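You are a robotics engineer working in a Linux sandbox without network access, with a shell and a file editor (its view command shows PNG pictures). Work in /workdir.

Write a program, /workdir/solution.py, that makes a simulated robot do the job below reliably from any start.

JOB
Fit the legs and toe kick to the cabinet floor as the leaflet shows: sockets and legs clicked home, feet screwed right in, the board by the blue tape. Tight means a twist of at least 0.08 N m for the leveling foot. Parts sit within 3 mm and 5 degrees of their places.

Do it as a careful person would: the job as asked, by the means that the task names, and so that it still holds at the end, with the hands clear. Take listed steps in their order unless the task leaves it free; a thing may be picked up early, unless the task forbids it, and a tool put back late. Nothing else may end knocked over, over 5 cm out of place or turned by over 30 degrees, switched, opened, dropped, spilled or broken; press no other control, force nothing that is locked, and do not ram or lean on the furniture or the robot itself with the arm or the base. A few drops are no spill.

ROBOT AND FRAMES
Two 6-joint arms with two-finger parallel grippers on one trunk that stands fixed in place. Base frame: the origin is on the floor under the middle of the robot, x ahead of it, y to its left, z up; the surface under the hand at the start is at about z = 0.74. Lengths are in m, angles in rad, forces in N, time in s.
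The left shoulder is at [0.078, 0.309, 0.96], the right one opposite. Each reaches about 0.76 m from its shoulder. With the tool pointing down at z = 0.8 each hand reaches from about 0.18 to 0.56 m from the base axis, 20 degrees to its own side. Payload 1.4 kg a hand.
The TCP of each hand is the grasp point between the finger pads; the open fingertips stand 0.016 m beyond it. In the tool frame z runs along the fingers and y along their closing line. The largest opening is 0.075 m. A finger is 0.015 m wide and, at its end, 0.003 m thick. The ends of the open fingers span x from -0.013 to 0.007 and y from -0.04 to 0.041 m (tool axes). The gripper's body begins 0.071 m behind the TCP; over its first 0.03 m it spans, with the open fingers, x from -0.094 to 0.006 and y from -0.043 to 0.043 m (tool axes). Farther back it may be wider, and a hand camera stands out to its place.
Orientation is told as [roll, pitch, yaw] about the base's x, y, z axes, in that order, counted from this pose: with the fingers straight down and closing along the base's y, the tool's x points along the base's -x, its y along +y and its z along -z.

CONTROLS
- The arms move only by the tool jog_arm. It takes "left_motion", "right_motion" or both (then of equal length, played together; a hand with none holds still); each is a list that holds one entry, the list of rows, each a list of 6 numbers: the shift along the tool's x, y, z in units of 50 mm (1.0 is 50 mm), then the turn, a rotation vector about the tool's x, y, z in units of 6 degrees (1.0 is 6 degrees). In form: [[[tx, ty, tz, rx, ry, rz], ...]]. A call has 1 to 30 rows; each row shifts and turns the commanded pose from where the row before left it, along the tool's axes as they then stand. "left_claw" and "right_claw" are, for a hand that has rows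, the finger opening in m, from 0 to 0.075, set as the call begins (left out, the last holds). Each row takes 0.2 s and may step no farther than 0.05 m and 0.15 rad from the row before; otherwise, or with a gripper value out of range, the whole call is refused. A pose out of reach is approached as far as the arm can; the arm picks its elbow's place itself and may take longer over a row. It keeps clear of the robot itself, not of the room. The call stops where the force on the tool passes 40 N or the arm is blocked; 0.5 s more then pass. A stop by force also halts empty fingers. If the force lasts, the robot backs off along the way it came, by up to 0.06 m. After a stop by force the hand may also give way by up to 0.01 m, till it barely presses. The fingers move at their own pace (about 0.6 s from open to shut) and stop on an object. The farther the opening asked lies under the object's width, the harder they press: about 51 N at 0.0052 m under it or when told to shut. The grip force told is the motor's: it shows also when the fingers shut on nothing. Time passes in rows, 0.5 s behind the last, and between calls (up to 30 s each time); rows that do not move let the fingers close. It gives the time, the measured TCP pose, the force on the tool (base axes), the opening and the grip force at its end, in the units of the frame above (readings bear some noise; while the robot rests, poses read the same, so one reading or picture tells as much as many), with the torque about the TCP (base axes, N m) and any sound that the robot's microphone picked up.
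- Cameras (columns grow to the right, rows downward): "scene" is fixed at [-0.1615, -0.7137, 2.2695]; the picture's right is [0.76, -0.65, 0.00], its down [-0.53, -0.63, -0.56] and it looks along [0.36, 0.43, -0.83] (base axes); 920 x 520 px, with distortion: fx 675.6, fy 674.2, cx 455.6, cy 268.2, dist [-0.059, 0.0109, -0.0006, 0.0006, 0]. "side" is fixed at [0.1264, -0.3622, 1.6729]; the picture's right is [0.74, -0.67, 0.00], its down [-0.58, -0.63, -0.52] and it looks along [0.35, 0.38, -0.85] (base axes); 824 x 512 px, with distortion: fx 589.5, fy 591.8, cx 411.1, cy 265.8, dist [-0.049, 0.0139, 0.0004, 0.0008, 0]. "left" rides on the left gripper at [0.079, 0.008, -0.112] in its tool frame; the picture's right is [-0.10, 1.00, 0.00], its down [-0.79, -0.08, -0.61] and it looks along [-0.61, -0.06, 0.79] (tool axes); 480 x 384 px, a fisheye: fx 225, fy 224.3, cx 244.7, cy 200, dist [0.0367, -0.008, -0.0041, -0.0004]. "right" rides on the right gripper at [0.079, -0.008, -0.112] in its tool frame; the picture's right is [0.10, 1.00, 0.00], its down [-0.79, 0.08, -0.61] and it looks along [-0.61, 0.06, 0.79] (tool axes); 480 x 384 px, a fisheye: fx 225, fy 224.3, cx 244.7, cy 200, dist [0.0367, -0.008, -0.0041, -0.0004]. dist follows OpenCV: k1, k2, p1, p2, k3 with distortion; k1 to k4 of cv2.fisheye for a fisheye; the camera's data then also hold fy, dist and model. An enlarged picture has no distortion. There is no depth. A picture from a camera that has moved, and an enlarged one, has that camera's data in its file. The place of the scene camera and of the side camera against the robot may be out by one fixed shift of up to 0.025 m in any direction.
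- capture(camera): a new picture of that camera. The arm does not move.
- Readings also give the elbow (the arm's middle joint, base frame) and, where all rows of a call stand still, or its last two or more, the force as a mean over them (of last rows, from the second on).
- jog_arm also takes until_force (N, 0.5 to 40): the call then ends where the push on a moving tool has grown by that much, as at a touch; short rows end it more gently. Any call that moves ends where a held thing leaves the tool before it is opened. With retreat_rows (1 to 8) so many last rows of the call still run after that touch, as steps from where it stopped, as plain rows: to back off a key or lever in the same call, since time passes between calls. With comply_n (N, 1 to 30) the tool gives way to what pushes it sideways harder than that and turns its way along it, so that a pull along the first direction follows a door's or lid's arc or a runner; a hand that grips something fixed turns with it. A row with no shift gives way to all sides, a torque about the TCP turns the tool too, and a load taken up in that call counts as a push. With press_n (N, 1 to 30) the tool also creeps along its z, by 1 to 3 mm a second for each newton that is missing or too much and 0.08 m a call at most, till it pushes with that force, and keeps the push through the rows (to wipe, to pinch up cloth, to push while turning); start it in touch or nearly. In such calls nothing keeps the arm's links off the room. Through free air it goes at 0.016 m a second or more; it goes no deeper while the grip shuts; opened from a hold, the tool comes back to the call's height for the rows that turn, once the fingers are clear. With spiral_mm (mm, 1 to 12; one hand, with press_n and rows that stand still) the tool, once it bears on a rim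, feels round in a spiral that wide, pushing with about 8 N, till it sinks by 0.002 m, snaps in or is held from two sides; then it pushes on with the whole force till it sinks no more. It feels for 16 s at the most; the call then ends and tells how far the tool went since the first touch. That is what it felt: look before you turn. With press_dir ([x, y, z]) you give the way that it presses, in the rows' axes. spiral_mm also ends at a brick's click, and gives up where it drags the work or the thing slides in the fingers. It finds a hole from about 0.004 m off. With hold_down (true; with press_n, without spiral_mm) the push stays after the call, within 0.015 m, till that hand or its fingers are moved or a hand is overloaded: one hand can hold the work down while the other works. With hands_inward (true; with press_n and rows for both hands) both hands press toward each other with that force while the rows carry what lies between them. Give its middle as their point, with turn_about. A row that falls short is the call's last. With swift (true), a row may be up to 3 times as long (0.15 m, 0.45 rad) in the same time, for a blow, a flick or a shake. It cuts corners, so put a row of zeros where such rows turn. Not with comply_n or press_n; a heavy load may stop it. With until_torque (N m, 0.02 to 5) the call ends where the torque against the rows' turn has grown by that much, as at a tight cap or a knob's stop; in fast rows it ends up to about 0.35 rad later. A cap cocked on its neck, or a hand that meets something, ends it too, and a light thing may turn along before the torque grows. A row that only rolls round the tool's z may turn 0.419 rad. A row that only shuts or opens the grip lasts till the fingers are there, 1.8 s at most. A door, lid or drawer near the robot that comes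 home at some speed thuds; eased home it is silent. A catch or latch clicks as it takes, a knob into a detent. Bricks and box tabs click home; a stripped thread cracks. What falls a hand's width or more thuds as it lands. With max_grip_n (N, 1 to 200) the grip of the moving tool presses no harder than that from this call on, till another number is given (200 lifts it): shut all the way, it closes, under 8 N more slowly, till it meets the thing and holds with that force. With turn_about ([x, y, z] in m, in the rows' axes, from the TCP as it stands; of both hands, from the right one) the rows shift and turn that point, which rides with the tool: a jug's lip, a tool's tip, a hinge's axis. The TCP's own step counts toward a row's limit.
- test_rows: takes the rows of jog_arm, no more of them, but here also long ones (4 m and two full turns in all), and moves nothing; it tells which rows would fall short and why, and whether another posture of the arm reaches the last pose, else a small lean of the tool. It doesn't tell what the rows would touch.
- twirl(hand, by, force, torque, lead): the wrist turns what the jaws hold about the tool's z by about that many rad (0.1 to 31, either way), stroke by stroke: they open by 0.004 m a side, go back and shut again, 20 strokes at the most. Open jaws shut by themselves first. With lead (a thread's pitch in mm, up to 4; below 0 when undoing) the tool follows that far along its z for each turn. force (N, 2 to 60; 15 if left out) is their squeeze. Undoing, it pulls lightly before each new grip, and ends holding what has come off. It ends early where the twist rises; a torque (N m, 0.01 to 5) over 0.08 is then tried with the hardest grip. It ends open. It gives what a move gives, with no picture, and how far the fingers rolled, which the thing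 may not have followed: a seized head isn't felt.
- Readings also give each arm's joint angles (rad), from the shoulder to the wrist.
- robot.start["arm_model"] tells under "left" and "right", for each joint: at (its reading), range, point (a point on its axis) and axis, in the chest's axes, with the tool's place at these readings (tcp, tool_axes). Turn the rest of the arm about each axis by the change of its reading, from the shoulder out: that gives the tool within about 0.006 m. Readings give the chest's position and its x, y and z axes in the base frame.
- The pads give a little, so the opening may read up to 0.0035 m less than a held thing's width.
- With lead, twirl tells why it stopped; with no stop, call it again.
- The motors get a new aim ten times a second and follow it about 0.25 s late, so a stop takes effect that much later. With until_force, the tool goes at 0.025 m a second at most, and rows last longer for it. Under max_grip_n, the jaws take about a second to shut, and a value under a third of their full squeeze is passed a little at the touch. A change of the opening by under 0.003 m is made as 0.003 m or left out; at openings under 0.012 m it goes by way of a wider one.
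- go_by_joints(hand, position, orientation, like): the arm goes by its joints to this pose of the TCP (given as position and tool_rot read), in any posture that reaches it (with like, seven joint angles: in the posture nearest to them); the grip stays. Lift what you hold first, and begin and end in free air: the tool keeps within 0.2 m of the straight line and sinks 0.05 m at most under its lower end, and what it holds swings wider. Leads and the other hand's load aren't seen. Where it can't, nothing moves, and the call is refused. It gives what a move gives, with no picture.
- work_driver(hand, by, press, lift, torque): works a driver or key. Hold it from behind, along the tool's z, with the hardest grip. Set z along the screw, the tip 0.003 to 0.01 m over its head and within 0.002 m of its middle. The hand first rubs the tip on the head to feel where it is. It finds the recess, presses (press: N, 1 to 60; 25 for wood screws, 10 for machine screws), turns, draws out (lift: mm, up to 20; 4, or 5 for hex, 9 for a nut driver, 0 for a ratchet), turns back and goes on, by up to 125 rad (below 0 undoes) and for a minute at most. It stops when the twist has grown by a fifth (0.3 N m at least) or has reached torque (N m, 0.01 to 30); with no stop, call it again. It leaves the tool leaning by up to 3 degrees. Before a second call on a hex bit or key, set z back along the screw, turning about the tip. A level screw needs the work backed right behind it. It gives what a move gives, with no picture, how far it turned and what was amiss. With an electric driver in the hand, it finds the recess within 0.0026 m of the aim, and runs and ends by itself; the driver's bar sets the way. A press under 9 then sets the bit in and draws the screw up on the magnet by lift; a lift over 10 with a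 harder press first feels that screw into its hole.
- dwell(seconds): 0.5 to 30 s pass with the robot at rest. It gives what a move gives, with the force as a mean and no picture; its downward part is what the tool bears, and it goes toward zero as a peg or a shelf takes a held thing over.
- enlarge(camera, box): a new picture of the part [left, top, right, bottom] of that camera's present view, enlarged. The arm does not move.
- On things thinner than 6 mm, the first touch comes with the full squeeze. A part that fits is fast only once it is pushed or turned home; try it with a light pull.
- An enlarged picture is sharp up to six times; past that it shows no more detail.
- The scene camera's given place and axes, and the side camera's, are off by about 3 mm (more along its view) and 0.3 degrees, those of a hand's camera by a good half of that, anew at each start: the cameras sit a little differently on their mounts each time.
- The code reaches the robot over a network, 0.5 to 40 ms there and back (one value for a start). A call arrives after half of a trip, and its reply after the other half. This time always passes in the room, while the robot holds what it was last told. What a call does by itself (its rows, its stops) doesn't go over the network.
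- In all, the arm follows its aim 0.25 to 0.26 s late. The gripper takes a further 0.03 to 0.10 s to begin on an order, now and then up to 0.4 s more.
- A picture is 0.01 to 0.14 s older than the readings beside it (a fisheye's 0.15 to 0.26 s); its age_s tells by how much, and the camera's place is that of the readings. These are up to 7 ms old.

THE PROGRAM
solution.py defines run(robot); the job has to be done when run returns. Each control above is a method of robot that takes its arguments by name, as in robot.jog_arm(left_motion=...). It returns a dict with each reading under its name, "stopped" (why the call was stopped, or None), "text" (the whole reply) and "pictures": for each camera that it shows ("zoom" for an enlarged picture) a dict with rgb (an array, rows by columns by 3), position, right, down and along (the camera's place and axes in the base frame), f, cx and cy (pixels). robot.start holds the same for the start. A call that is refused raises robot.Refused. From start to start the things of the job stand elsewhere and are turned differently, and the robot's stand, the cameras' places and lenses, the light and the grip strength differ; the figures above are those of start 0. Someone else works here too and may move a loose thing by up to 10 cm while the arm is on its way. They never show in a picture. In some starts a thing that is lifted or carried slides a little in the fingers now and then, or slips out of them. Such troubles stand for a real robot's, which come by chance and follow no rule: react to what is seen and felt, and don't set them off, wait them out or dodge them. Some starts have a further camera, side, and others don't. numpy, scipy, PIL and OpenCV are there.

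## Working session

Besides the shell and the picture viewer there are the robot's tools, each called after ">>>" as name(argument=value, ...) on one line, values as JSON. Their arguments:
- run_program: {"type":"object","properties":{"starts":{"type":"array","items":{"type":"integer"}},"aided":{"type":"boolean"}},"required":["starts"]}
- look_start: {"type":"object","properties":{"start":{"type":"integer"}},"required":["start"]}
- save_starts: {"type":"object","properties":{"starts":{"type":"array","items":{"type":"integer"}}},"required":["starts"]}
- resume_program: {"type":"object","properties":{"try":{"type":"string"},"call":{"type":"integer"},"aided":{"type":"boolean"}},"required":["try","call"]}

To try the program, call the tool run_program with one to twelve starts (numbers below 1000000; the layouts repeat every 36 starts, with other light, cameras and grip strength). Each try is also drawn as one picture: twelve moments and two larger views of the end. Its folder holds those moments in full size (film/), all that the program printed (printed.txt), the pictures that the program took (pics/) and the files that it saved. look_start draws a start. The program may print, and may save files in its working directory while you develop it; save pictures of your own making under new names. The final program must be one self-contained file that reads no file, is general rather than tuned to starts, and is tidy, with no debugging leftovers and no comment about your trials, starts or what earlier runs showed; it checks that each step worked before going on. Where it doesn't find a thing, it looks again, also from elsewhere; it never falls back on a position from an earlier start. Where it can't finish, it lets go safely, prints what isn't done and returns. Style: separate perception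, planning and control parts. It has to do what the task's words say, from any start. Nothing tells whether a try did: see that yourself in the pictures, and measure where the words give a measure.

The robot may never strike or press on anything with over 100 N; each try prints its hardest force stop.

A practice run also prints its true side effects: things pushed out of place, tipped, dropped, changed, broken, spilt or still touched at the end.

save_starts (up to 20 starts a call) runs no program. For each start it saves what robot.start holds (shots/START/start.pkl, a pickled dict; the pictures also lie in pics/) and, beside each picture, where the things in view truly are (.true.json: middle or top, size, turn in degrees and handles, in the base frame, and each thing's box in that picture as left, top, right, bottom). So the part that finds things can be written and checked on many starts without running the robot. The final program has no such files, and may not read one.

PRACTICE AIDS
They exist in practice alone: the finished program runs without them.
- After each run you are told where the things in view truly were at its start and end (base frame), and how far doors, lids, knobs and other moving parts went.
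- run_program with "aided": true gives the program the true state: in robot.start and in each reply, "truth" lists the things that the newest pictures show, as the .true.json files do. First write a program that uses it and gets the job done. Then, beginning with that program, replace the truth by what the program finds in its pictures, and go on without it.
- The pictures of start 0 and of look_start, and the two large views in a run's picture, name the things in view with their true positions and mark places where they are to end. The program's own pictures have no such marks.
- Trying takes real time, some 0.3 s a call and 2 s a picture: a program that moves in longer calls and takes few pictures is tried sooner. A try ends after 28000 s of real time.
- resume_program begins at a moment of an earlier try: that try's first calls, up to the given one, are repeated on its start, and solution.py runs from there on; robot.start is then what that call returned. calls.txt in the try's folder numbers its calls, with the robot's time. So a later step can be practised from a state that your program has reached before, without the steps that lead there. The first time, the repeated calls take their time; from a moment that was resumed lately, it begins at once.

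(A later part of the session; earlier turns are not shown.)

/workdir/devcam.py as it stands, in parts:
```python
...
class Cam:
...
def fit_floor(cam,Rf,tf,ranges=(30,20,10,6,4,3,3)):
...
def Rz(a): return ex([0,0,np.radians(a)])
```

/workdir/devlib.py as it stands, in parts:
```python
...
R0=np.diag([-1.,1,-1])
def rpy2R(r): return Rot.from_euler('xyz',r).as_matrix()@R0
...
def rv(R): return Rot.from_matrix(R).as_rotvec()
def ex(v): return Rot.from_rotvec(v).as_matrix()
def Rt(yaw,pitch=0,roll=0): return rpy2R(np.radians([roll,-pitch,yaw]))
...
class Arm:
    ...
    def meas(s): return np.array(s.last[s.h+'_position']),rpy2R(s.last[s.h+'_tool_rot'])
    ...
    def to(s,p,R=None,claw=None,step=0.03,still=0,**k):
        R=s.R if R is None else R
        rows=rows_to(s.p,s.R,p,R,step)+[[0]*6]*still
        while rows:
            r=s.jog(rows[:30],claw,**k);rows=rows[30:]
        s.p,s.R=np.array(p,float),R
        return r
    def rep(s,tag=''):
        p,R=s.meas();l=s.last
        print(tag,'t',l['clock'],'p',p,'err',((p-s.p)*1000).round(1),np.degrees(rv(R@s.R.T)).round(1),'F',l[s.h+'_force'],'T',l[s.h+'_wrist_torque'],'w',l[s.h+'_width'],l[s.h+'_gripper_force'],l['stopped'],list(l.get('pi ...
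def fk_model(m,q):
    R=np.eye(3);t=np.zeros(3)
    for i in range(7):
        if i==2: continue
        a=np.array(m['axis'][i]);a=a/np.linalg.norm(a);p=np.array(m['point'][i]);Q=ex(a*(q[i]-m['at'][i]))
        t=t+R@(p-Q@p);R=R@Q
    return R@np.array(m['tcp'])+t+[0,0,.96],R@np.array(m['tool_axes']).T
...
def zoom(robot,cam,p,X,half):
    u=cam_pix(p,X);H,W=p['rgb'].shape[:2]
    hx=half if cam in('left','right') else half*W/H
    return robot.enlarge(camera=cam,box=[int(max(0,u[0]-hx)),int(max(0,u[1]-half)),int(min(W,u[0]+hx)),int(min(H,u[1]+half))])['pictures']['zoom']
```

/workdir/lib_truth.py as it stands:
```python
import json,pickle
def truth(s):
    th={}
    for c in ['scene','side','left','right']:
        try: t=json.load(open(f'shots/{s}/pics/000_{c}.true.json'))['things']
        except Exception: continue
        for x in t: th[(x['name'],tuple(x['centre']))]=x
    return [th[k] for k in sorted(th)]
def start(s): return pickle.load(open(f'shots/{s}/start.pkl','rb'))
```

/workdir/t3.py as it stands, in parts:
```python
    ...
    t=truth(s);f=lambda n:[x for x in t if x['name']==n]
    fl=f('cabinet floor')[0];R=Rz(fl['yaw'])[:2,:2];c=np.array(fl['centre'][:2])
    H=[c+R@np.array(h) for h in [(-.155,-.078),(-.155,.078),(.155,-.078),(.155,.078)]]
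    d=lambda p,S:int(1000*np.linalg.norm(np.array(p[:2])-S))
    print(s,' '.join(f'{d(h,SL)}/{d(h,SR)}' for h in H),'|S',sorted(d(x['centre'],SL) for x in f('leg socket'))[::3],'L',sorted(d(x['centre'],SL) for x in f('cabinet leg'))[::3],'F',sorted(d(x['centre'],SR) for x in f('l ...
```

View /workdir/v/a.png

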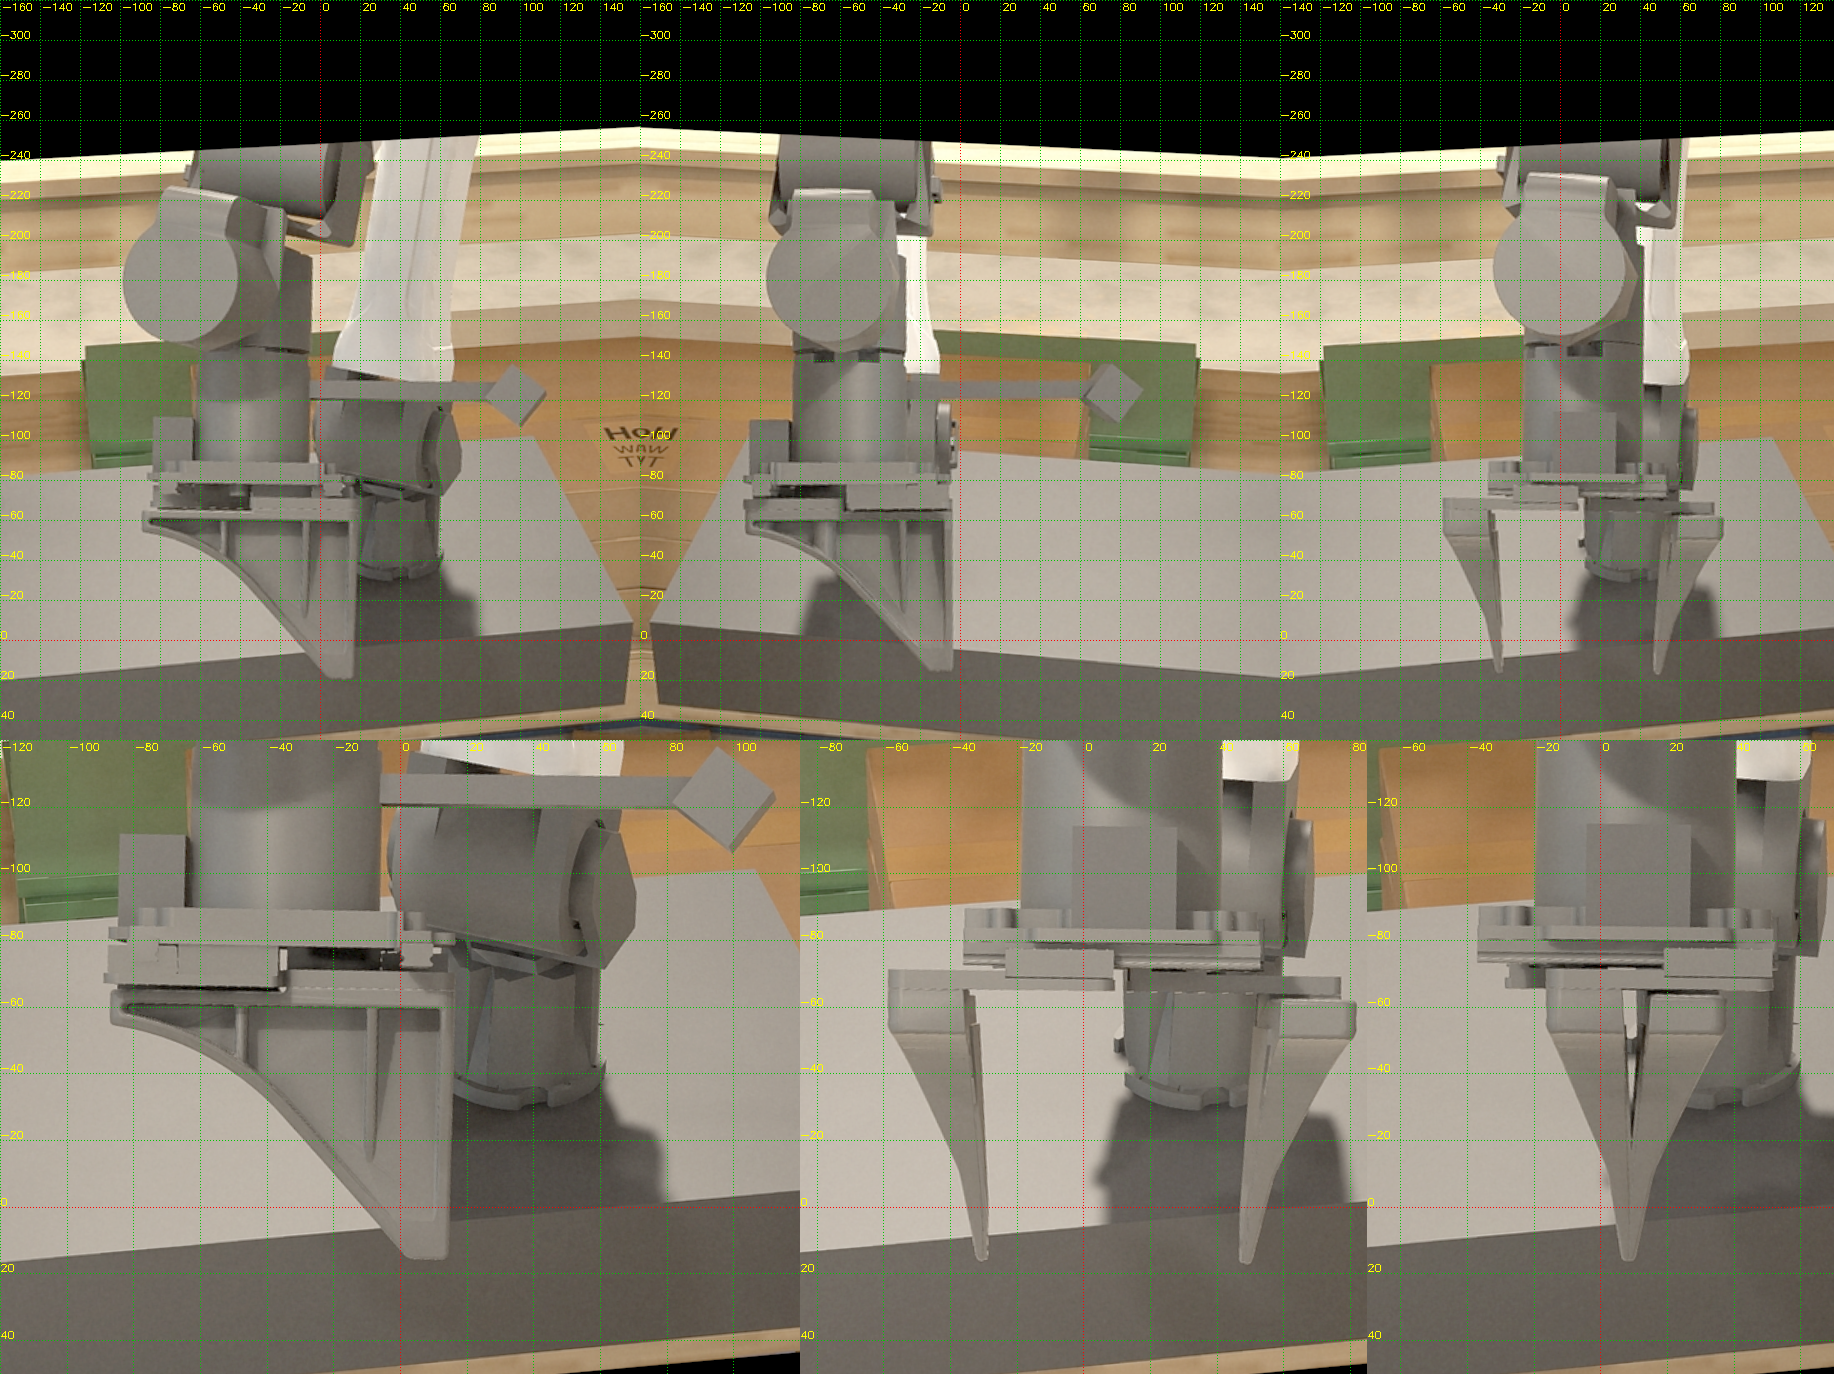

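View /workdir/v/b.png

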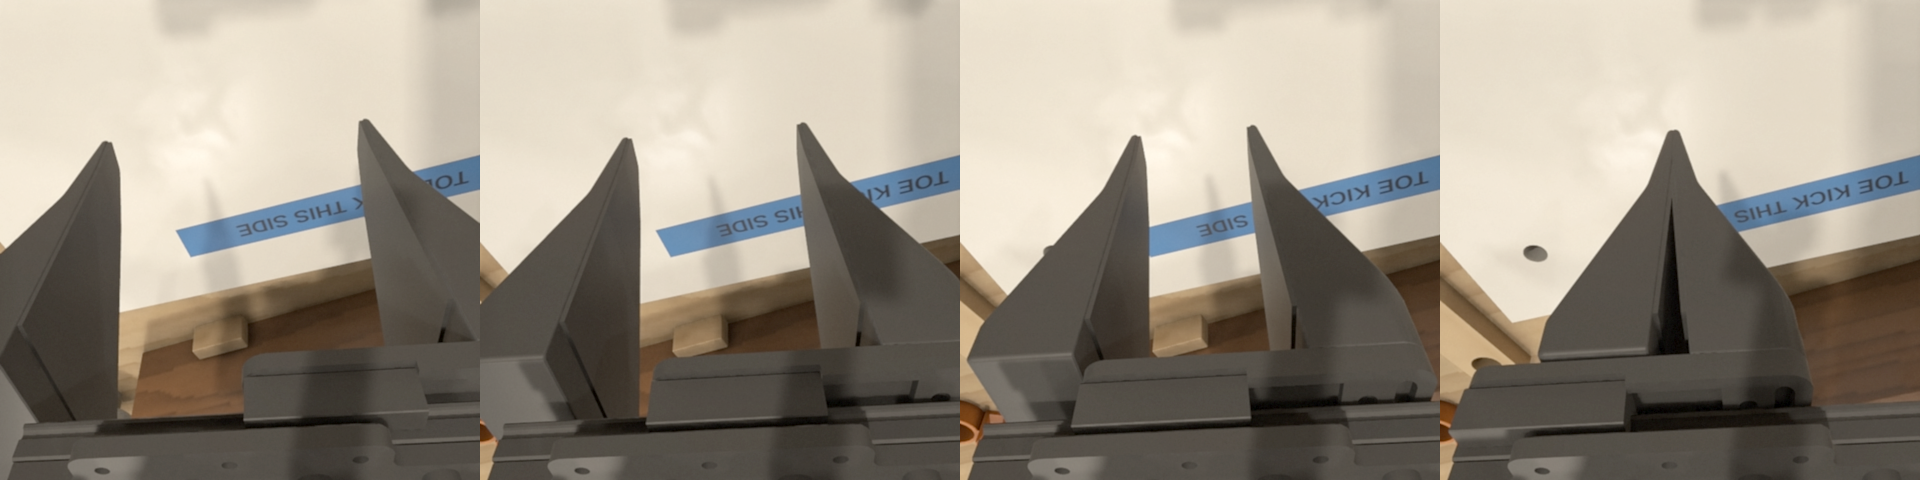

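```bash
cd /workdir; cat > t5.py <<'E'
from devcam import *
from lib_truth import *
from scipy.optimize import least_squares
L=pickle.load(open('runs/007_start4/log.pkl','rb'));M=start(4)['arm_model']
Rf=Rz(-96);tf=np.array([.377,.174,.758]);D=[]
for h,pc,Rc,r,p in L:
    c=Cam(p);Rr,tr=c.R.copy(),c.t.copy()
    n,sd,sg=fit_floor(c,Rf,tf)
    q=np.array(r[h+'_joint angles']);pt=np.array(r[h+'_position']);Rt_=rpy2R(r[h+'_tool_rot'])
    pf,Rf2=fk_model(M[h],q)
    dR=c.R@Rr.T;tcp2=c.t+dR@(pt-tr)
    # joint-space error
    J=np.stack([np.r_[(fk_model(M[h],q+1e-5*np.eye(7)[k])[0]-pf),rv(fk_model(M[h],q+1e-5*np.eye(7)[k])[1]@Rf2.T)]/1e-5 for k in (0,1,3,4,5,6)],1)
    e=np.r_[tcp2-pt,rv(dR)];dq=np.linalg.solve(J,e)
    D.append((h,q,e,J,sg,n,r,Rt_.T@(tr-pt)))
    print(h[0],q[[0,1,3,4,5,6]],n,'fk',((pf-pt)*1000).round(1),'e',(e[:3]*1000).round(1),np.degrees(e[3:]).round(1),'dq',np.degrees(dq).round(2),(sg[3:].max()*1000).round(1))
pickle.dump(D,open('v/D4.pkl','wb'))
E
python3 t5.py | awk 'NR<=28 || (NR>56 && NR<=80)'
```

```text
l [ 0.595 -0.037  2.058  0.757  1.641 -0.394] 121 fk [ 0.2 -0.4 -0.1] e [-4.  -3.7  5.9] [-0.3 -1.2  1.3] dq [ 1.39 -1.37  0.19  0.2   1.3   2.4 ] 1.4
l [ 0.583 -0.035  2.059  0.75   1.641 -0.408] 134 fk [ 0.2 -0.1  0.1] e [-5.  -4.9  6. ] [-0.3 -1.4  0.6] dq [ 1.71 -1.64  0.48 -0.02  1.29  1.99] 1.0
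l [ 0.604 -0.049  2.077  0.749  1.644 -0.393] 116 fk [-0.2  0.2 -0. ] e [-3.4 -1.7  6.2] [-0.5 -1.2  0.9] dq [ 0.93 -1.71  0.45  0.07  0.91  1.57] 1.0
l [ 0.73  -0.148  2.264  0.675  1.688 -0.278] 116 fk [-0.  -0.1 -0.2] e [-2.9 -2.8  7.1] [-0.6 -1.2  0.7] dq [ 1.19 -1.57 -0.13  0.62  0.94  1.7 ] 0.9
l [ 0.009 -0.047  1.873  1.297  1.281 -0.531] 205 fk [ 0.1 -0.3  0. ] e [-1.4 -1.2  5.7] [ 0.8 -2.1  0.6] dq [ 0.72 -2.36  0.59 -0.67  0.87  1.4 ] 0.5
l [ 0.014 -0.031  1.855  1.299  1.281 -0.529] 213 fk [ 0.2 -0.4 -0.1] e [-1.5 -0.   6.4] [ 0.9 -1.6  0.9] dq [ 0.45 -2.    0.19 -0.18  0.91  1.41] 0.5
l [ 0.01  -0.012  1.855  1.285  1.281 -0.529] 210 fk [-0.2 -0.1 -0.2] e [-2.1 -0.3  5.8] [ 0.8 -1.6  0.8] dq [ 0.44 -2.16  0.5  -0.33  0.8   1.27] 0.5
l [ 0.044 -0.073  1.901  1.286  1.281 -0.497] 209 fk [-0.3 -0.6 -0.2] e [-0.2 -0.8  6.7] [ 1.  -1.5  1. ] dq [ 0.71 -1.59 -0.34  0.03  1.07  1.73] 0.5
l [0.356 0.044 1.925 0.955 1.59  0.553] 200 fk [ 0.   0.1 -0. ] e [-4.3  0.6  5.2] [-0.7 -1.4  0.4] dq [ 0.07 -2.54  1.57 -0.59 -0.09  0.54] 0.6
l [0.358 0.04  1.92  0.96  1.588 0.553] 194 fk [-0.  -0.3  0.3] e [-3.5 -0.2  4. ] [-0.5 -1.4  0.9] dq [ 0.29 -2.23  1.5  -0.74  0.3   1.2 ] 0.6
l [0.37  0.077 1.84  1.    1.592 0.567] 195 fk [-0.1  0.2 -0.4] e [-4.   0.8  3.5] [-0.6 -1.5  1. ] dq [ 0.12 -2.51  2.04 -1.15  0.21  1.06] 0.6
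l [0.298 0.147 1.738 1.03  1.585 0.503] 175 fk [-0.   0.6  0.2] e [-5.3 -1.6  4.6] [-0.4 -1.5  0.7] dq [ 0.55 -2.52  1.97 -0.97  0.32  1.25] 0.7
l [ 0.55   0.054  1.752  0.991  1.607 -0.328] 130 fk [ 0.1 -0.2  0.1] e [-3.2  2.2  5.1] [-1.3 -1.1  1.5] dq [-0.24 -2.2   1.39 -0.77 -0.06  1.35] 1.9
l [ 0.553  0.038  1.758  0.993  1.606 -0.328] 123 fk [ 0.2 -0.2  0.3] e [-3.1  0.7  5. ] [-1.1 -1.3  0.8] dq [ 0.11 -2.08  1.3  -0.84  0.11  0.93] 2.3
l [ 0.56   0.012  1.775  1.     1.607 -0.325] 131 fk [-0.2 -0.1  0.3] e [-3.3  1.   4.4] [-1.1 -1.3  0.9] dq [ 0.1  -2.13  1.42 -0.91  0.11  0.99] 1.8
l [ 0.602  0.101  1.735  0.963  1.62  -0.284] 115 fk [-0.   0.1 -0.1] e [-4.8  1.1  6. ] [-1.  -1.4  1. ] dq [ 0.35 -2.51  1.69 -0.84  0.41  1.27] 3.0
l [0.576 0.192 1.765 1.131 1.71  0.539] 203 fk [-0.5  0.  -0.3] e [-3.  -2.7  4.4] [-1.  -1.5  0.3] dq [ 0.67 -1.98  1.2  -0.87  0.04  0.95] 0.5
l [0.559 0.195 1.754 1.138 1.71  0.527] 199 fk [-0.3 -0.  -0.1] e [-4.4 -2.7  3.6] [-0.9 -1.4  0.7] dq [ 0.76 -2.08  1.52 -0.9   0.07  1.43] 0.5
l [0.579 0.159 1.784 1.147 1.71  0.545] 205 fk [ 0.2  0.1 -0.1] e [-1.6 -1.3  3.7] [-0.9 -1.4  1. ] dq [ 0.27 -1.76  1.03 -0.79  0.06  1.25] 0.5
l [0.578 0.232 1.55  1.307 1.71  0.545] 214 fk [-0.1  0.1  0.2] e [-4.  -1.2  1.6] [-1.  -1.5  0.8] dq [ 0.45 -2.25  2.25 -1.62  0.01  1.31] 0.6
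l [0.031 0.098 1.737 1.134 1.653 0.305] 149 fk [ 0.   0.1 -0. ] e [-5.2  0.9  3.9] [-0.4 -2.   0.7] dq [-0.34 -2.97  2.4  -1.37 -0.24  0.38] 1.0
l [0.033 0.098 1.752 1.122 1.653 0.305] 151 fk [ 0.2  0.1 -0.4] e [-4.1  2.2  5.2] [-0.3 -1.9  0.9] dq [-0.52 -2.68  1.78 -0.94 -0.13  0.39] 1.0
l [0.023 0.063 1.78  1.119 1.648 0.298] 152 fk [0.4 0.  0.2] e [-4.1  0.8  3.9] [-0.3 -1.8  0.6] dq [-0.28 -2.59  1.89 -1.09 -0.18  0.34] 0.9
l [0.063 0.169 1.52  1.272 1.649 0.333] 147 fk [0.2 0.2 0.3] e [-5.1  2.7  2.1] [-0.4 -2.   0.8] dq [-0.61 -3.09  3.17 -2.09 -0.25  0.29] 1.1
l [0.141 0.051 1.641 1.531 1.772 0.717] 179 fk [-0.5  0.3 -0.6] e [-2.1 -1.2  3.8] [-0.4 -2.   0.7] dq [ 0.09 -2.11  0.92 -0.74 -0.22  0.81] 1.0
l [0.143 0.051 1.655 1.52  1.772 0.721] 176 fk [-0.1  0.3 -0.2] e [-1.9 -0.3  3.6] [-0.5 -1.9  0.9] dq [-0.14 -2.    0.87 -0.67 -0.25  0.71] 1.0
l [0.138 0.017 1.67  1.532 1.772 0.719] 179 fk [-0.1  0.4 -0. ] e [-1.  -1.6  3.3] [-0.4 -1.8  0.6] dq [ 0.14 -1.69  0.58 -0.61 -0.24  0.78] 1.0
l [0.138 0.017 1.67  1.532 1.772 0.719] 179 fk [-0.1  0.4 -0. ] e [-2.1 -2.3  3.9] [-0.3 -2.   0.7] dq [ 0.42 -1.97  0.71 -0.53 -0.12  1.09] 1.0
r [0.983 0.442 1.312 1.145 1.841 1.457] 162 fk [ 0.1 -0.   0.5] e [-8.7 10.5  3.4] [ 1.8 -2.9  0.6] dq [ 2.38 -2.16  3.03 -3.62  1.79  1.47] 0.6
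r [0.983 0.44  1.328 1.14  1.841 1.457] 162 fk [-0.4  0.2  0.2] e [-9.  13.4  3.4] [ 1.9 -3.1  0.3] dq [ 2.75 -1.68  2.31 -3.34  2.08  2.08] 0.6
r [0.944 0.475 1.318 1.105 1.84  1.428] 144 fk [ 0.2 -0.2 -0.1] e [-9.2 12.5  3.7] [ 1.8 -3.1  0.2] dq [ 2.64 -2.02  2.8  -3.48  2.01  2.06] 0.7
r [0.988 0.499 1.321 1.087 1.843 1.461] 158 fk [-0.3  0.3 -0.3] e [-6.4 11.4  4. ] [ 1.8 -3.   0. ] dq [ 2.24 -1.62  2.15 -3.16  2.05  1.87] 0.6
r [0.757 0.609 1.035 1.443 1.587 1.093] 174 fk [ 0.2 -0.5  0.1] e [-4.  10.5  1. ] [ 1.4 -3.9 -0.2] dq [ 2.05 -3.43  4.93 -5.29  1.78  2.18] 0.6
r [0.77  0.611 1.019 1.456 1.587 1.096] 182 fk [0.1 0.1 0.3] e [-3.1 10.   0.8] [ 1.2 -3.7  0. ] dq [ 1.94 -2.88  4.11 -4.67  1.8   1.81] 0.6
r [0.771 0.555 1.152 1.388 1.587 1.098] 181 fk [ 0.  -0.1  0.1] e [-2.1 10.9  0.5] [ 1.1 -3.6  0.1] dq [ 1.98 -2.09  2.78 -4.    1.79  1.84] 0.6
r [0.688 0.319 1.58  1.196 1.585 1.021] 169 fk [-0.7 -0.1 -0.1] e [-2.3 10.9  1.2] [ 0.9 -3.9  0.2] dq [ 2.4  -2.27  2.33 -3.64  1.85  2.13] 0.8
r [ 0.923  0.499  1.063  1.253  1.628 -0.003] 193 fk [0.  0.1 0.2] e [-6.9 10.1  2.7] [ 1.9 -3.2 -0.4] dq [ 2.2  -3.05  4.54 -4.89  2.18  2.01] 0.6
r [0.937 0.525 1.026 1.262 1.63  0.   ] 191 fk [-0.   0.2  0.6] e [-5.9 10.6  2.5] [ 1.9 -3.1 -0.1] dq [ 2.07 -2.68  4.09 -4.7   2.04  1.64] 0.6
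r [0.953 0.518 1.042 1.26  1.63  0.014] 185 fk [-0.1  0.4  0.7] e [-5.9 10.8  1.8] [ 1.8 -3.  -0.1] dq [ 2.09 -2.37  3.7  -4.46  2.01  1.6 ] 0.7
r [ 0.885  0.525  0.97   1.319  1.616 -0.04 ] 201 fk [ 0.2 -0.1  0.5] e [-7.2 11.8  2.5] [ 1.8 -3.2  0. ] dq [ 2.36 -3.01  4.63 -4.97  2.04  1.75] 0.6
r [0.812 0.628 0.887 1.487 1.635 0.15 ] 219 fk [0.4 0.  0.3] e [-6.9 12.5  0.6] [ 1.7 -3.9  0.5] dq [ 2.51 -4.03  6.35 -6.08  1.94  1.79] 0.6
r [0.808 0.616 0.925 1.475 1.635 0.15 ] 208 fk [ 0.1 -0.1 -0.3] e [-5.7 12.2 -0.2] [ 1.5 -3.6  0.3] dq [ 2.32 -3.33  5.3  -5.42  1.77  1.81] 0.7
r [0.813 0.623 0.916 1.471 1.635 0.152] 209 fk [ 0.2 -0.   0.6] e [-4.6 10.6  0.5] [ 1.6 -3.6  0. ] dq [ 2.03 -3.46  5.39 -5.43  1.74  1.79] 0.7
r [0.775 0.496 1.189 1.326 1.632 0.124] 205 fk [ 0.1 -0.1  0. ] e [-4.7 12.1  0.7] [ 1.5 -3.7  0.2] dq [ 2.34 -2.7   3.73 -4.58  1.79  1.91] 0.6
r [0.895 0.771 0.778 1.529 1.906 1.326] 122 fk [0.2 0.1 0.3] e [-5.2 11.4  0.1] [ 1.8 -3.3  0.2] dq [ 1.98 -3.49  6.26 -5.61  1.58  1.81] 1.9
r [0.892 0.754 0.829 1.499 1.906 1.326] 120 fk [ 0.5  0.1 -0.1] e [-5.7 12.4 -0.5] [ 1.7 -3.1  0.3] dq [ 2.09 -2.85  5.18 -5.02  1.5   1.82] 2.1
r [0.887 0.81  0.737 1.529 1.906 1.325] 119 fk [-0.8  0.2 -0.5] e [-6.9 12.8  0.5] [ 1.8 -3.3  0.4] dq [ 2.19 -3.76  6.75 -5.83  1.5   1.83] 2.0
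r [0.88  0.702 1.162 1.213 1.906 1.319] 113 fk [-0.2 -0.  -0.1] e [-5.3 12.9  1.5] [ 1.6 -3.2  0.3] dq [ 2.12 -1.87  2.93 -3.75  1.53  1.8 ] 4.5
r [0.689 0.361 1.41  1.236 1.538 0.18 ] 205 fk [ 0.1 -0.  -0. ] e [-3.9 10.3  0.1] [ 1.  -4.1 -0.3] dq [ 2.39 -3.03  3.86 -4.74  2.14  2.41] 0.6
r [0.698 0.349 1.414 1.239 1.538 0.183] 200 fk [-0.1  0.2  0.4] e [-2.6  9.   0.5] [ 1.3 -3.9 -0.1] dq [ 2.   -2.89  3.6  -4.54  1.79  1.83] 0.6
r [0.712 0.332 1.44  1.237 1.538 0.197] 207 fk [ 0.4 -0.3 -0.2] e [-2.8  9.1  0.3] [ 1.3 -3.9 -0.1] dq [ 2.06 -2.89  3.56 -4.54  1.79  1.9 ] 0.6
r [0.644 0.312 1.407 1.29  1.534 0.138] 218 fk [-0.2 -0.  -0.3] e [-4.  10.2  0.2] [ 1.1 -4.   0.1] dq [ 2.39 -3.21  3.96 -4.72  1.82  2.09] 0.6
```

```bash
cd /workdir; cat > devkin.py <<'E'
from devcam import *
def rx(a): c,s=np.cos(a),np.sin(a);o=np.ones_like(a);z=0*o;return np.stack([o,z,z,z,c,-s,z,s,c],-1).reshape(np.shape(a)+(3,3))
def ry(a): c,s=np.cos(a),np.sin(a);o=np.ones_like(a);z=0*o;return np.stack([c,z,s,z,o,z,-s,z,c],-1).reshape(np.shape(a)+(3,3))
def rz(a): c,s=np.cos(a),np.sin(a);o=np.ones_like(a);z=0*o;return np.stack([c,-s,z,s,c,z,z,z,o],-1).reshape(np.shape(a)+(3,3))
L1,L2,BEND,L3,OFF=0.264,0.25224,0.24017,0.0741,np.array([0.0439,0,0.1663])
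def fk(q,sg):
    q=np.asarray(q,float);yaw=sg*q[...,0];a1=q[...,1];a2=a1+q[...,2]-BEND;a3=a1+q[...,2]+q[...,3]
    r=.02+L1*np.sin(a1)+L2*np.sin(a2)+L3*np.sin(a3);z=.96+L1*np.cos(a1)+L2*np.cos(a2)+L3*np.cos(a3)
    R=rz(yaw)@ry(a3-np.pi)@rx(-sg*(q[...,4]-np.pi/2))@rz(-sg*q[...,5])@R0
    return np.stack([.06+r*np.cos(yaw),-.3*sg+r*np.sin(yaw),z],-1)+R@OFF,R
def ik(p,R,sg):
    c=p-R@OFF-[.06,-.3*sg,.96];yaw=np.arctan2(c[...,1],c[...,0]);M=rz(-yaw)@R@R0
    b=np.arcsin(np.clip(-M[...,1,2],-1,1));a=np.arctan2(M[...,0,2],M[...,2,2])+np.pi;g=np.arctan2(M[...,1,0],M[...,1,1])
    r=np.hypot(c[...,0],c[...,1])-.02-L3*np.sin(a);z=c[...,2]-L3*np.cos(a)
    e=np.arccos(np.clip((r*r+z*z-L1*L1-L2*L2)/(2*L1*L2),-1,1));a1=np.arctan2(r,z)-np.arctan2(L2*np.sin(e),L1+L2*np.cos(e))
    return np.stack([sg*yaw,a1,e+BEND,a-a1-e-BEND,np.pi/2-sg*b,-sg*g],-1)
E
cat > t6.py <<'E'
from devkin import *
from lib_truth import *
from scipy.optimize import least_squares
import sys
for s in (0,5):
  for h,sg in(('left',-1),('right',1)):
    m=start(s)['arm_model'][h];q=np.array(m['at'])[[0,1,3,4,5,6]];p,R=fk(q,sg);print((p-m['tcp']-[0,0,.96])*1000,np.abs(R-np.array(m['tool_axes']).T).max(),np.abs(ik(p,R,sg)-q).max())
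L=pickle.load(open('runs/007_start4/log.pkl','rb'));D=pickle.load(open('v/D4.pkl','rb'))
for h,sg in(('left',-1),('right',1)):
    I=[i for i in range(len(L)) if L[i][0]==h]
    Q=np.array([D[i][1][[0,1,3,4,5,6]] for i in I]);E=np.array([D[i][2] for i in I]);SG=np.array([D[i][4] for i in I])
    P=np.array([L[i][3][h+'_position'] for i in I]);RR=np.array([rpy2R(L[i][3][h+'_tool_rot']) for i in I])
    Q=ik(P,RR,sg)
    paths=[Q[:1]]
    for k in range(1,len(I)):
        t=np.linspace(0,1,20)[:,None];paths.append(ik(P[k-1]*(1-t)+P[k]*t,RR[k-1]@ex(t*rv(RR[k-1].T@RR[k])),sg))
    def play(b):
        s=np.zeros(6);out=[];prev=Q[0]
        for pa in paths:
            for q in pa: s=np.clip(s-(q-prev),-b,b);prev=q
            out.append(s)
        return np.array(out)
    a1=Q[:,1];a2=a1+Q[:,2]-BEND;a3=a1+Q[:,2]+Q[:,3]
    t4=np.sin(a3)*.12;t3=t4+np.sin(a2)*.25*1.3;t1=t3+np.sin(a1)*.264*2.4
    camoff=np.array([.079,.008*-sg,-.112])
    def res(v,use):
        v=v*use
        o,b,k,fl,cm,kk=v[:6],np.abs(v[6:12]),v[12:15],v[15:19],v[19:25],v[25:28]
        q=Q+o+play(b);q[:,1]+=k[0]*t1;q[:,2]+=k[1]*t3;q[:,3]+=k[2]*t4
        p,R=fk(q,sg);pc=p+R@(camoff+cm[:3]);R=R@ex(cm[3:])
        Rm=ex(E[:,3:])@RR;pm=P+E[:,:3]+Rm@camoff
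        Z=ex([0,0,fl[3]]);c=np.array([.377,.174,.758]);pm=(pm-c)@Z.T+c+fl[:3];Rm=Z@Rm
        return np.c_[(pc-pm)/np.hypot(SG[:,3:],.0003),rv(R@Rm.transpose(0,2,1))/np.hypot(SG[:,:3],.0007)][4:],(pc-pm)[4:],rv(R@Rm.transpose(0,2,1))[4:]
    pri=np.r_[[.05]*6,[.02]*6,[.05]*3,[.02]*3,.007,[.002]*3,[.003]*3,[1]*3]
    for name,use in [('offs',np.r_[[1]*6,[0]*9,[0]*3,1,[1]*6,[0]*3]),('offs+shift',np.r_[[1]*6,[0]*9,[1]*10,[0]*3]),('play+shift',np.r_[[1]*12,[0]*3,[1]*10,[0]*3]),('all-shift',np.r_[[1]*15,0,0,0,[1]*7,[0]*3]),('all',np.r_[[1]*25,[0]*3])]:
        x0=np.zeros(28);x0[6:12]=.004
        r=least_squares(lambda v:np.r_[res(v,use)[0].ravel(),v/pri],x0,loss='soft_l1',x_scale=.001);v=r.x*use;_,dp,dr=res(r.x,use)
        print(h,name,round(r.cost),'rms',(dp.std(0)*1000).round(2),np.degrees(dr.std(0)).round(2),'\n   o',np.degrees(v[:6]).round(2),'b',np.degrees(v[6:12]).round(2),'k',np.degrees(v[12:15]).round(2),'fl',(v[15:18]*1000).round(1),np.degrees(v[18]).round(2),'cm',(v[19:22]*1000).round(1),np.degrees(v[22:25]).round(2))
E
python3 t6.py
```

```text
[ 0.0757 -0.0412 -0.0598] 0.00013652838417013268 2.220446049250313e-16
[ 0.1336 -0.0165 -0.1043] 0.00010472998793548618 2.220446049250313e-16
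[ 0.0715  0.0234 -0.0871] 0.00011816439812841265 1.1102230246251565e-15
[ 0.0941  0.0403 -0.1223] 0.00012950565205626838 4.440892098500626e-16
left offs 596 rms [1.03 2.04 2.32] [0.31 0.19 0.26] 
   o [ 0.59 -2.19  2.37 -2.29  0.43  0.82] b [ 0.  0. -0.  0.  0. -0.] k [ 0. -0.  0.] fl [ 0.  0. -0.] -0.56 cm [-0.8  1.3 -5.1] [-0.03  0.58 -0.02]
left offs+shift 524 rms [1.11 2.34 1.58] [0.3  0.2  0.25] 
   o [-0.17 -0.23  1.4  -3.24  0.41  0.56] b [ 0.  0.  0. -0. -0. -0.] k [-0. -0. -0.] fl [10.6  1.6 -8.9] -0.07 cm [-1.1  1.8 -1.4] [ 0.03  0.55 -0.02]
left play+shift 462 rms [0.84 2.26 1.52] [0.3  0.19 0.24] 
   o [-0.35 -0.07  0.76 -2.68  0.39  0.38] b [0.16 0.1  0.11 0.11 0.02 0.09] k [-0. -0. -0.] fl [11.8  2.8 -4.9] -0.03 cm [-1.7  1.9 -3.2] [ 0.05  0.51 -0.02]
left all-shift 523 rms [0.97 1.98 2.11] [0.3  0.17 0.24] 
   o [ 0.64 -2.51  3.86 -2.24  0.38  0.66] b [ 0.16  0.09 -0.08  0.08  0.01  0.09] k [ 1.01 -5.14  9.71] fl [-0. -0. -0.] -0.73 cm [-0.4  1.7 -4.5] [-0.05  0.52 -0.03]
left all 450 rms [0.89 2.2  1.42] [0.31 0.17 0.24] 
   o [-0.4  -0.18 -0.99 -2.73  0.36  0.32] b [0.16 0.1  0.08 0.08 0.01 0.09] k [0.41 5.11 0.95] fl [12.2  2.8 -7.1] -0.03 cm [-1.4  1.8 -1.3] [ 0.02  0.49 -0.02]
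right offs 476 rms [1.88 1.11 1.92] [0.15 0.21 0.22] 
   o [ 1.37 -0.78  1.6  -4.05  1.62 -0.69] b [ 0. -0.  0. -0.  0.  0.] k [-0. -0. -0.] fl [ 0. -0. -0.] 1.72 cm [ 2.5 -0.8 -3.7] [-0.35 -0.34  0.01]
right offs+shift 408 rms [1.24 1.08 1.25] [0.14 0.2  0.22] 
   o [ 0.17  0.31 -0.14 -3.49  1.59 -0.26] b [ 0. -0.  0.  0.  0.  0.] k [0. 0. 0.] fl [15.2 -2.8  1. ] 0.08 cm [ 1.6 -0.1 -3.9] [-0.22 -0.25  0.  ]
right play+shift 330 rms [1.1  0.8  1.13] [0.15 0.19 0.19] 
   o [ 0.3   0.35  0.   -3.69  1.58 -0.11] b [0.16 0.1  0.13 0.04 0.07 0.09] k [-0.  0.  0.] fl [14.9 -2.3  1. ] 0.05 cm [ 1.5 -0.2 -4.7] [-0.19 -0.24  0.  ]
right all-shift 376 rms [1.72 1.02 1.6 ] [0.13 0.18 0.18] 
   o [ 1.47 -1.29  2.81 -4.1   1.57 -0.47] b [0.16 0.09 0.07 0.06 0.11 0.11] k [ 0.73 -3.82 10.45] fl [ 0.  0. -0.] 1.6 cm [ 2.6 -1.  -3. ] [-0.28 -0.35  0.01]
right all 295 rms [1.08 0.75 1.1 ] [0.1  0.2  0.19] 
   o [ 0.56  0.39 -0.45 -3.86  1.53  0.1 ] b [0.16 0.11 0.13 0.05 0.06 0.1 ] k [0.14 0.96 9.04] fl [14.1 -0.6 -0.9] 0.09 cm [ 1.6 -0.4 -3.1] [-0.05 -0.28  0.  ]
```

```bash
cd /workdir; cat > solution.py <<'E'
import sys; sys.path.insert(0,'/workdir')
from devkin import *
def things(r):
    t=r['truth']; return t
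def run(robot):
    T=robot.start['truth'];f=lambda n:[x for x in T if x['name']==n]
    fl=f('cabinet floor')[0];Rf=Rz(fl['yaw']);tf=np.array(fl['centre'])+[0,0,.009]
    sc=robot.start['pictures']['scene'];out={}
    def corr(A):
        c=Cam(robot.capture(camera=A.h)['pictures'][A.h]);Rr,tr=c.R.copy(),c.t.copy();n,sd,sg=fit_floor(c,Rf,tf)
        p,R=A.meas();dR=c.R@Rr.T;dp=c.t+dR@(p-tr)-p;print('corr',n,dp,np.degrees(rv(dR)),sg[3:]);return dp,dR
    def show(A,name,off):
        P=np.array([0.36,0.22 if A.h=='left' else -0.1,1.0])
        v=P-sc['position'];v/=np.linalg.norm(v)
        dn=np.array([0,0,-1.]);dn-=v*(dn@v);dn/=np.linalg.norm(dn)
        R=np.c_[v,np.cross(dn,v),dn]
        for k,RR in enumerate([R,R@ex([0,0,1.2 if A.h=='left' else -1.2]),R@ex([0,.5,0])]):
            A.to(P,RR);A.rep('show');p,Rm=A.meas()
            out[name,k]=(p,Rm,zoom(robot,'scene',sc,p+Rm[:,2]*off,44))
        out[name,'own']=(p,Rm,robot.enlarge(camera=A.h,box=[170,90,320,240])['pictures']['zoom'])
    A=Arm(robot,'left');B=Arm(robot,'right')
    for arm,name,k,z,yaw in[(A,'leg socket',1,0.784+.004,0),(B,'leveling foot',1,0.778+.006,0),(B,'toe kick clip',0,0.762,None)]:
        t=f(name)[k];c=np.array(t['centre']);print(t)
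        if yaw is None:
            c=c-Rz(t['yaw'])@[0,.0115,0];yaw=t['yaw']+90
        g=np.r_[c[:2],z];R=Rt(yaw)
        arm.to(g+[0,0,.2],Rt(0),claw=.075);dp,dR=corr(arm)
        arm.to(g+[0,0,.06]-dp,dR.T@R)
        out[name,'hover']=(*arm.meas(),robot.enlarge(camera=arm.h,box=[170,60,320,210])['pictures']['zoom'])
        arm.to(g-dp,step=.01);arm.rep('down');arm.to(arm.p,claw=0,still=5);arm.rep('shut')
        p0,R0_=arm.p.copy(),arm.R.copy()
        arm.to(arm.p+[0,0,.12]);arm.rep('up');show(arm,name,.018)
        arm.to(p0+[0,0,.08],R0_);arm.to(p0+[0,0,.001],step=.01,until_force=8);arm.rep('put');arm.p,_=arm.meas();arm.to(arm.p,claw=.075,still=4);arm.to(arm.p+[0,0,.15])
    pickle.dump(out,open('parts.pkl','wb'))
E
```

```text
(no output)
```

>>> run_program(starts=[4], aided=true)

```text
start 4: the program ran to its end; ended at 78 s after 54 calls; force stops 0; side effects: none; picture: runs/008_start4/film.png
truly, at the start (base frame, m): cabinet floor middle [0.377, 0.174, 0.749], turned -96.0 degrees; toe kick clip middle [0.302, -0.287, 0.755], turned -22.0 degrees; toe kick clip middle [0.597, -0.203, 0.755], turned -37.0 degrees; toe kick board middle [0.568, 0.17, 0.784], turned -90.0 degrees; leg socket middle [0.273, 0.438, 0.763], turned -90.0 degrees; cabinet leg middle [0.248, 0.501, 0.756], turned -113.0 degrees; leveling foot middle [0.243, -0.152, 0.759], turned -4.0 degrees; leg socket middle [0.358, 0.438, 0.763], turned -90.0 degrees; cabinet leg middle [0.326, 0.537, 0.756], turned 137.0 degrees; leveling foot middle [0.338, -0.188, 0.759], turned 3.0 degrees; leg socket middle [0.443, 0.438, 0.763], turned -90.0 degrees; cabinet leg middle [0.451, 0.53, 0.756], turned 82.0 degrees; leveling foot middle [0.447, -0.251, 0.759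], turned -88.0 degrees; leg socket middle [0.528, 0.438, 0.763], turned -90.0 degrees; cabinet leg middle [0.647, 0.459, 0.78], turned -79.0 degrees; leveling foot middle [0.606, -0.095, 0.759], turned -96.0 degrees
truly, at the end (base frame, m): cabinet floor middle [0.377, 0.174, 0.749], turned -96.0 degrees; toe kick clip middle [0.302, -0.288, 0.755], turned -21.0 degrees; toe kick clip middle [0.597, -0.203, 0.755], turned -37.0 degrees; toe kick board middle [0.568, 0.17, 0.784], turned -90.0 degrees; leg socket middle [0.273, 0.438, 0.763], turned -90.0 degrees; cabinet leg middle [0.248, 0.501, 0.756], turned -113.0 degrees; leveling foot middle [0.243, -0.152, 0.759], turned -4.0 degrees; leg socket middle [0.358, 0.439, 0.763], turned -90.0 degrees; cabinet leg middle [0.326, 0.537, 0.756], turned 137.0 degrees; leveling foot middle [0.339, -0.193, 0.759], turned 3.0 degrees; leg socket middle [0.443, 0.438, 0.763], turned -90.0 degrees; cabinet leg middle [0.451, 0.53, 0.756], turned 82.0 degrees; leveling foot middle [0.447, -0.251, 0.759], turned -88.0 degrees; leg socket middle [0.528, 0.438, 0.763], turned -90.0 degrees; cabinet leg middle [0.647, 0.459, 0.78], turned -79.0 degrees; leveling foot middle [0.606, -0.095, 0.759], turned -96.0 degrees
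] w 0.041 53.9 None [] 4.8
{'name': 'leveling foot', 'centre': [0.338, -0.188, 0.759], 'size': [0.051, 0.051, 0.038], 'yaw': 3.0, 'tilt': 0, 'foot_top_z': [0.74, 0.778]}
corr 184 [-0.0011  0.0069  0.0009] [ 0.1025 -4.433  -0.0599] [0.0008 0.0003 0.0005]
down t 30.4 p [ 0.3393 -0.1958  0.7844] err [ 0.2 -0.9  1.3] [-0.3 -0.3 -0.2] F [0.8, -0.9, 0.8] T [-0.02, 0.04, 0.0] w 0.075 0.0 None [] 1.2
shut t 32.5 p [ 0.3394 -0.1953  0.784 ] err [ 0.3 -0.4  0.9] [-0.2 -0.  -0. ] F [0.3, -0.1, 0.1] T [0.02, -0.03, -0.02] w 0.0498 54.3 None [] 2.0
up t 33.9 p [ 0.3395 -0.1951  0.9026] err [ 0.4 -0.2 -0.5] [-0.3  0.1  0.1] F [-0.2, 0.0, -1.4] T [0.03, -0.02, 0.03] w 0.0498 53.8 None [] 1.5
show t 35.9 p [ 0.3584 -0.1006  0.9997] err [-1.6 -0.6 -0.3] [ 0.   0.7 -0. ] F [2.1, 1.0, 1.3] T [-0.02, 0.03, 0.01] w 0.0498 54.2 None [] 2.1
show t 38.6 p [ 0.3594 -0.1008  0.9992] err [-0.6 -0.8 -0.8] [-0.   0.4 -0.3] F [0.8, 1.2, -1.0] T [0.02, 0.0, -0.07] w 0.0498 53.7 None [] 2.7
show t 41.4 p [ 0.3604 -0.1013  1.0003] err [ 0.4 -1.3  0.3] [-0.  -0.3  0.5] F [-3.5, -1.4, -1.7] T [0.0, -0.01, 0.02] w 0.0498 54.1 None [] 2.6
put t 46.9 p [ 0.3405 -0.1962  0.7849] err [ 1.4 -1.3  0.8] [-0.3 -0.1 -0.1] F [0.3, 0.1, 0.5] T [-0.01, 0.06, 0.02] w 0.0498 53.5 None [] 3.9
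{'name': 'toe kick clip', 'centre': [0.302, -0.287, 0.755], 'size': [0.051, 0.074, 0.03], 'yaw': -22.0, 'tilt': 0, 'foot_top_z': [0.74, 0.77]}
corr 155 [0.0012 0.0041 0.002 ] [-0.867  -4.4134 -0.1545] [0.0008 0.0005 0.0006]
down t 56.3 p [ 0.296  -0.3025  0.7611] err [-0.5 -0.8  1.1] [-0.2  0.1 -0.4] F [0.0, -0.6, 1.0] T [0.02, 0.0, -0.02] w 0.0748 0.1 None [] 1.1
shut t 58.4 p [ 0.2956 -0.302   0.7608] err [-0.9 -0.3  0.8] [-0.2  0.1 -0.1] F [1.7, 0.2, 4.5] T [0.08, 0.12, -0.05] w 0.0502 54.2 None [] 2.1
up t 59.8 p [ 0.2966 -0.3017  0.8807] err [0.1 0.  0.7] [-0.2  0.2 -0.1] F [0.5, -0.5, -1.2] T [0.01, -0.02, -0.03] w 0.0502 53.6 None [] 1.4
show t 62.3 p [ 0.3592 -0.0994  1.0001] err [-0.8  0.6  0.1] [-0.3  0.5  0.6] F [-1.0, -1.5, -0.6] T [0.0, 0.05, 0.06] w 0.0502 53.9 None [] 3.1
show t 64.9 p [ 0.3596 -0.0987  0.9988] err [-0.4  1.3 -1.2] [ 0.1  0.7 -0.2] F [1.4, 1.5, 1.0] T [0.04, 0.03, -0.03] w 0.0502 53.6 None [] 2.8
show t 67.7 p [ 0.3605 -0.1001  0.9998] err [ 0.5 -0.1 -0.2] [-0.3 -0.1  0.4] F [-3.8, -2.2, -1.9] T [-0.01, -0.03, -0.01] w 0.0502 54.4 None [] 3.0
put t 74.0 p [ 0.2961 -0.3015  0.7626] err [-0.4  0.2  1.6] [-0.1  0.  -0.1] F [-0.8, -0.3, 1.0] T [-0.02, 0.05, -0.01] w 0.0502 53.4 None [] 3.8
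```

```bash
cd /workdir; cat > t7.py <<'E'
from devcam import *
G=pickle.load(open('runs/008_start4/parts.pkl','rb'))
def g(im): return (255*(im[:,:,::-1]/255.)**.6).astype(np.uint8)
rows=[]
for n in ['leg socket','leveling foot','toe kick clip']:
    ims=[]
    for k in (0,1):
        z=G[n,k][2];ims.append(g(z['rgb'])[20:500,220:700]);print(n,k,z['f'],np.linalg.norm(G[n,k][0]-z['position']))
    ims+= [g(G[n,'own'][2]['rgb']),g(G[n,'hover'][2]['rgb'])]
    rows.append(np.hstack(ims))
cv2.imwrite('v/a.png',np.vstack(rows))
E
python3 t7.py
```

```text
leg socket 0 3810.7 0.8869671583548063
leg socket 1 3810.7 0.8884939954777411
leveling foot 0 3788.5 0.9012330941548917
leveling foot 1 3788.5 0.9007734010282499
toe kick clip 0 3788.5 0.9001094433456412
toe kick clip 1 3788.5 0.9003860560892756
```

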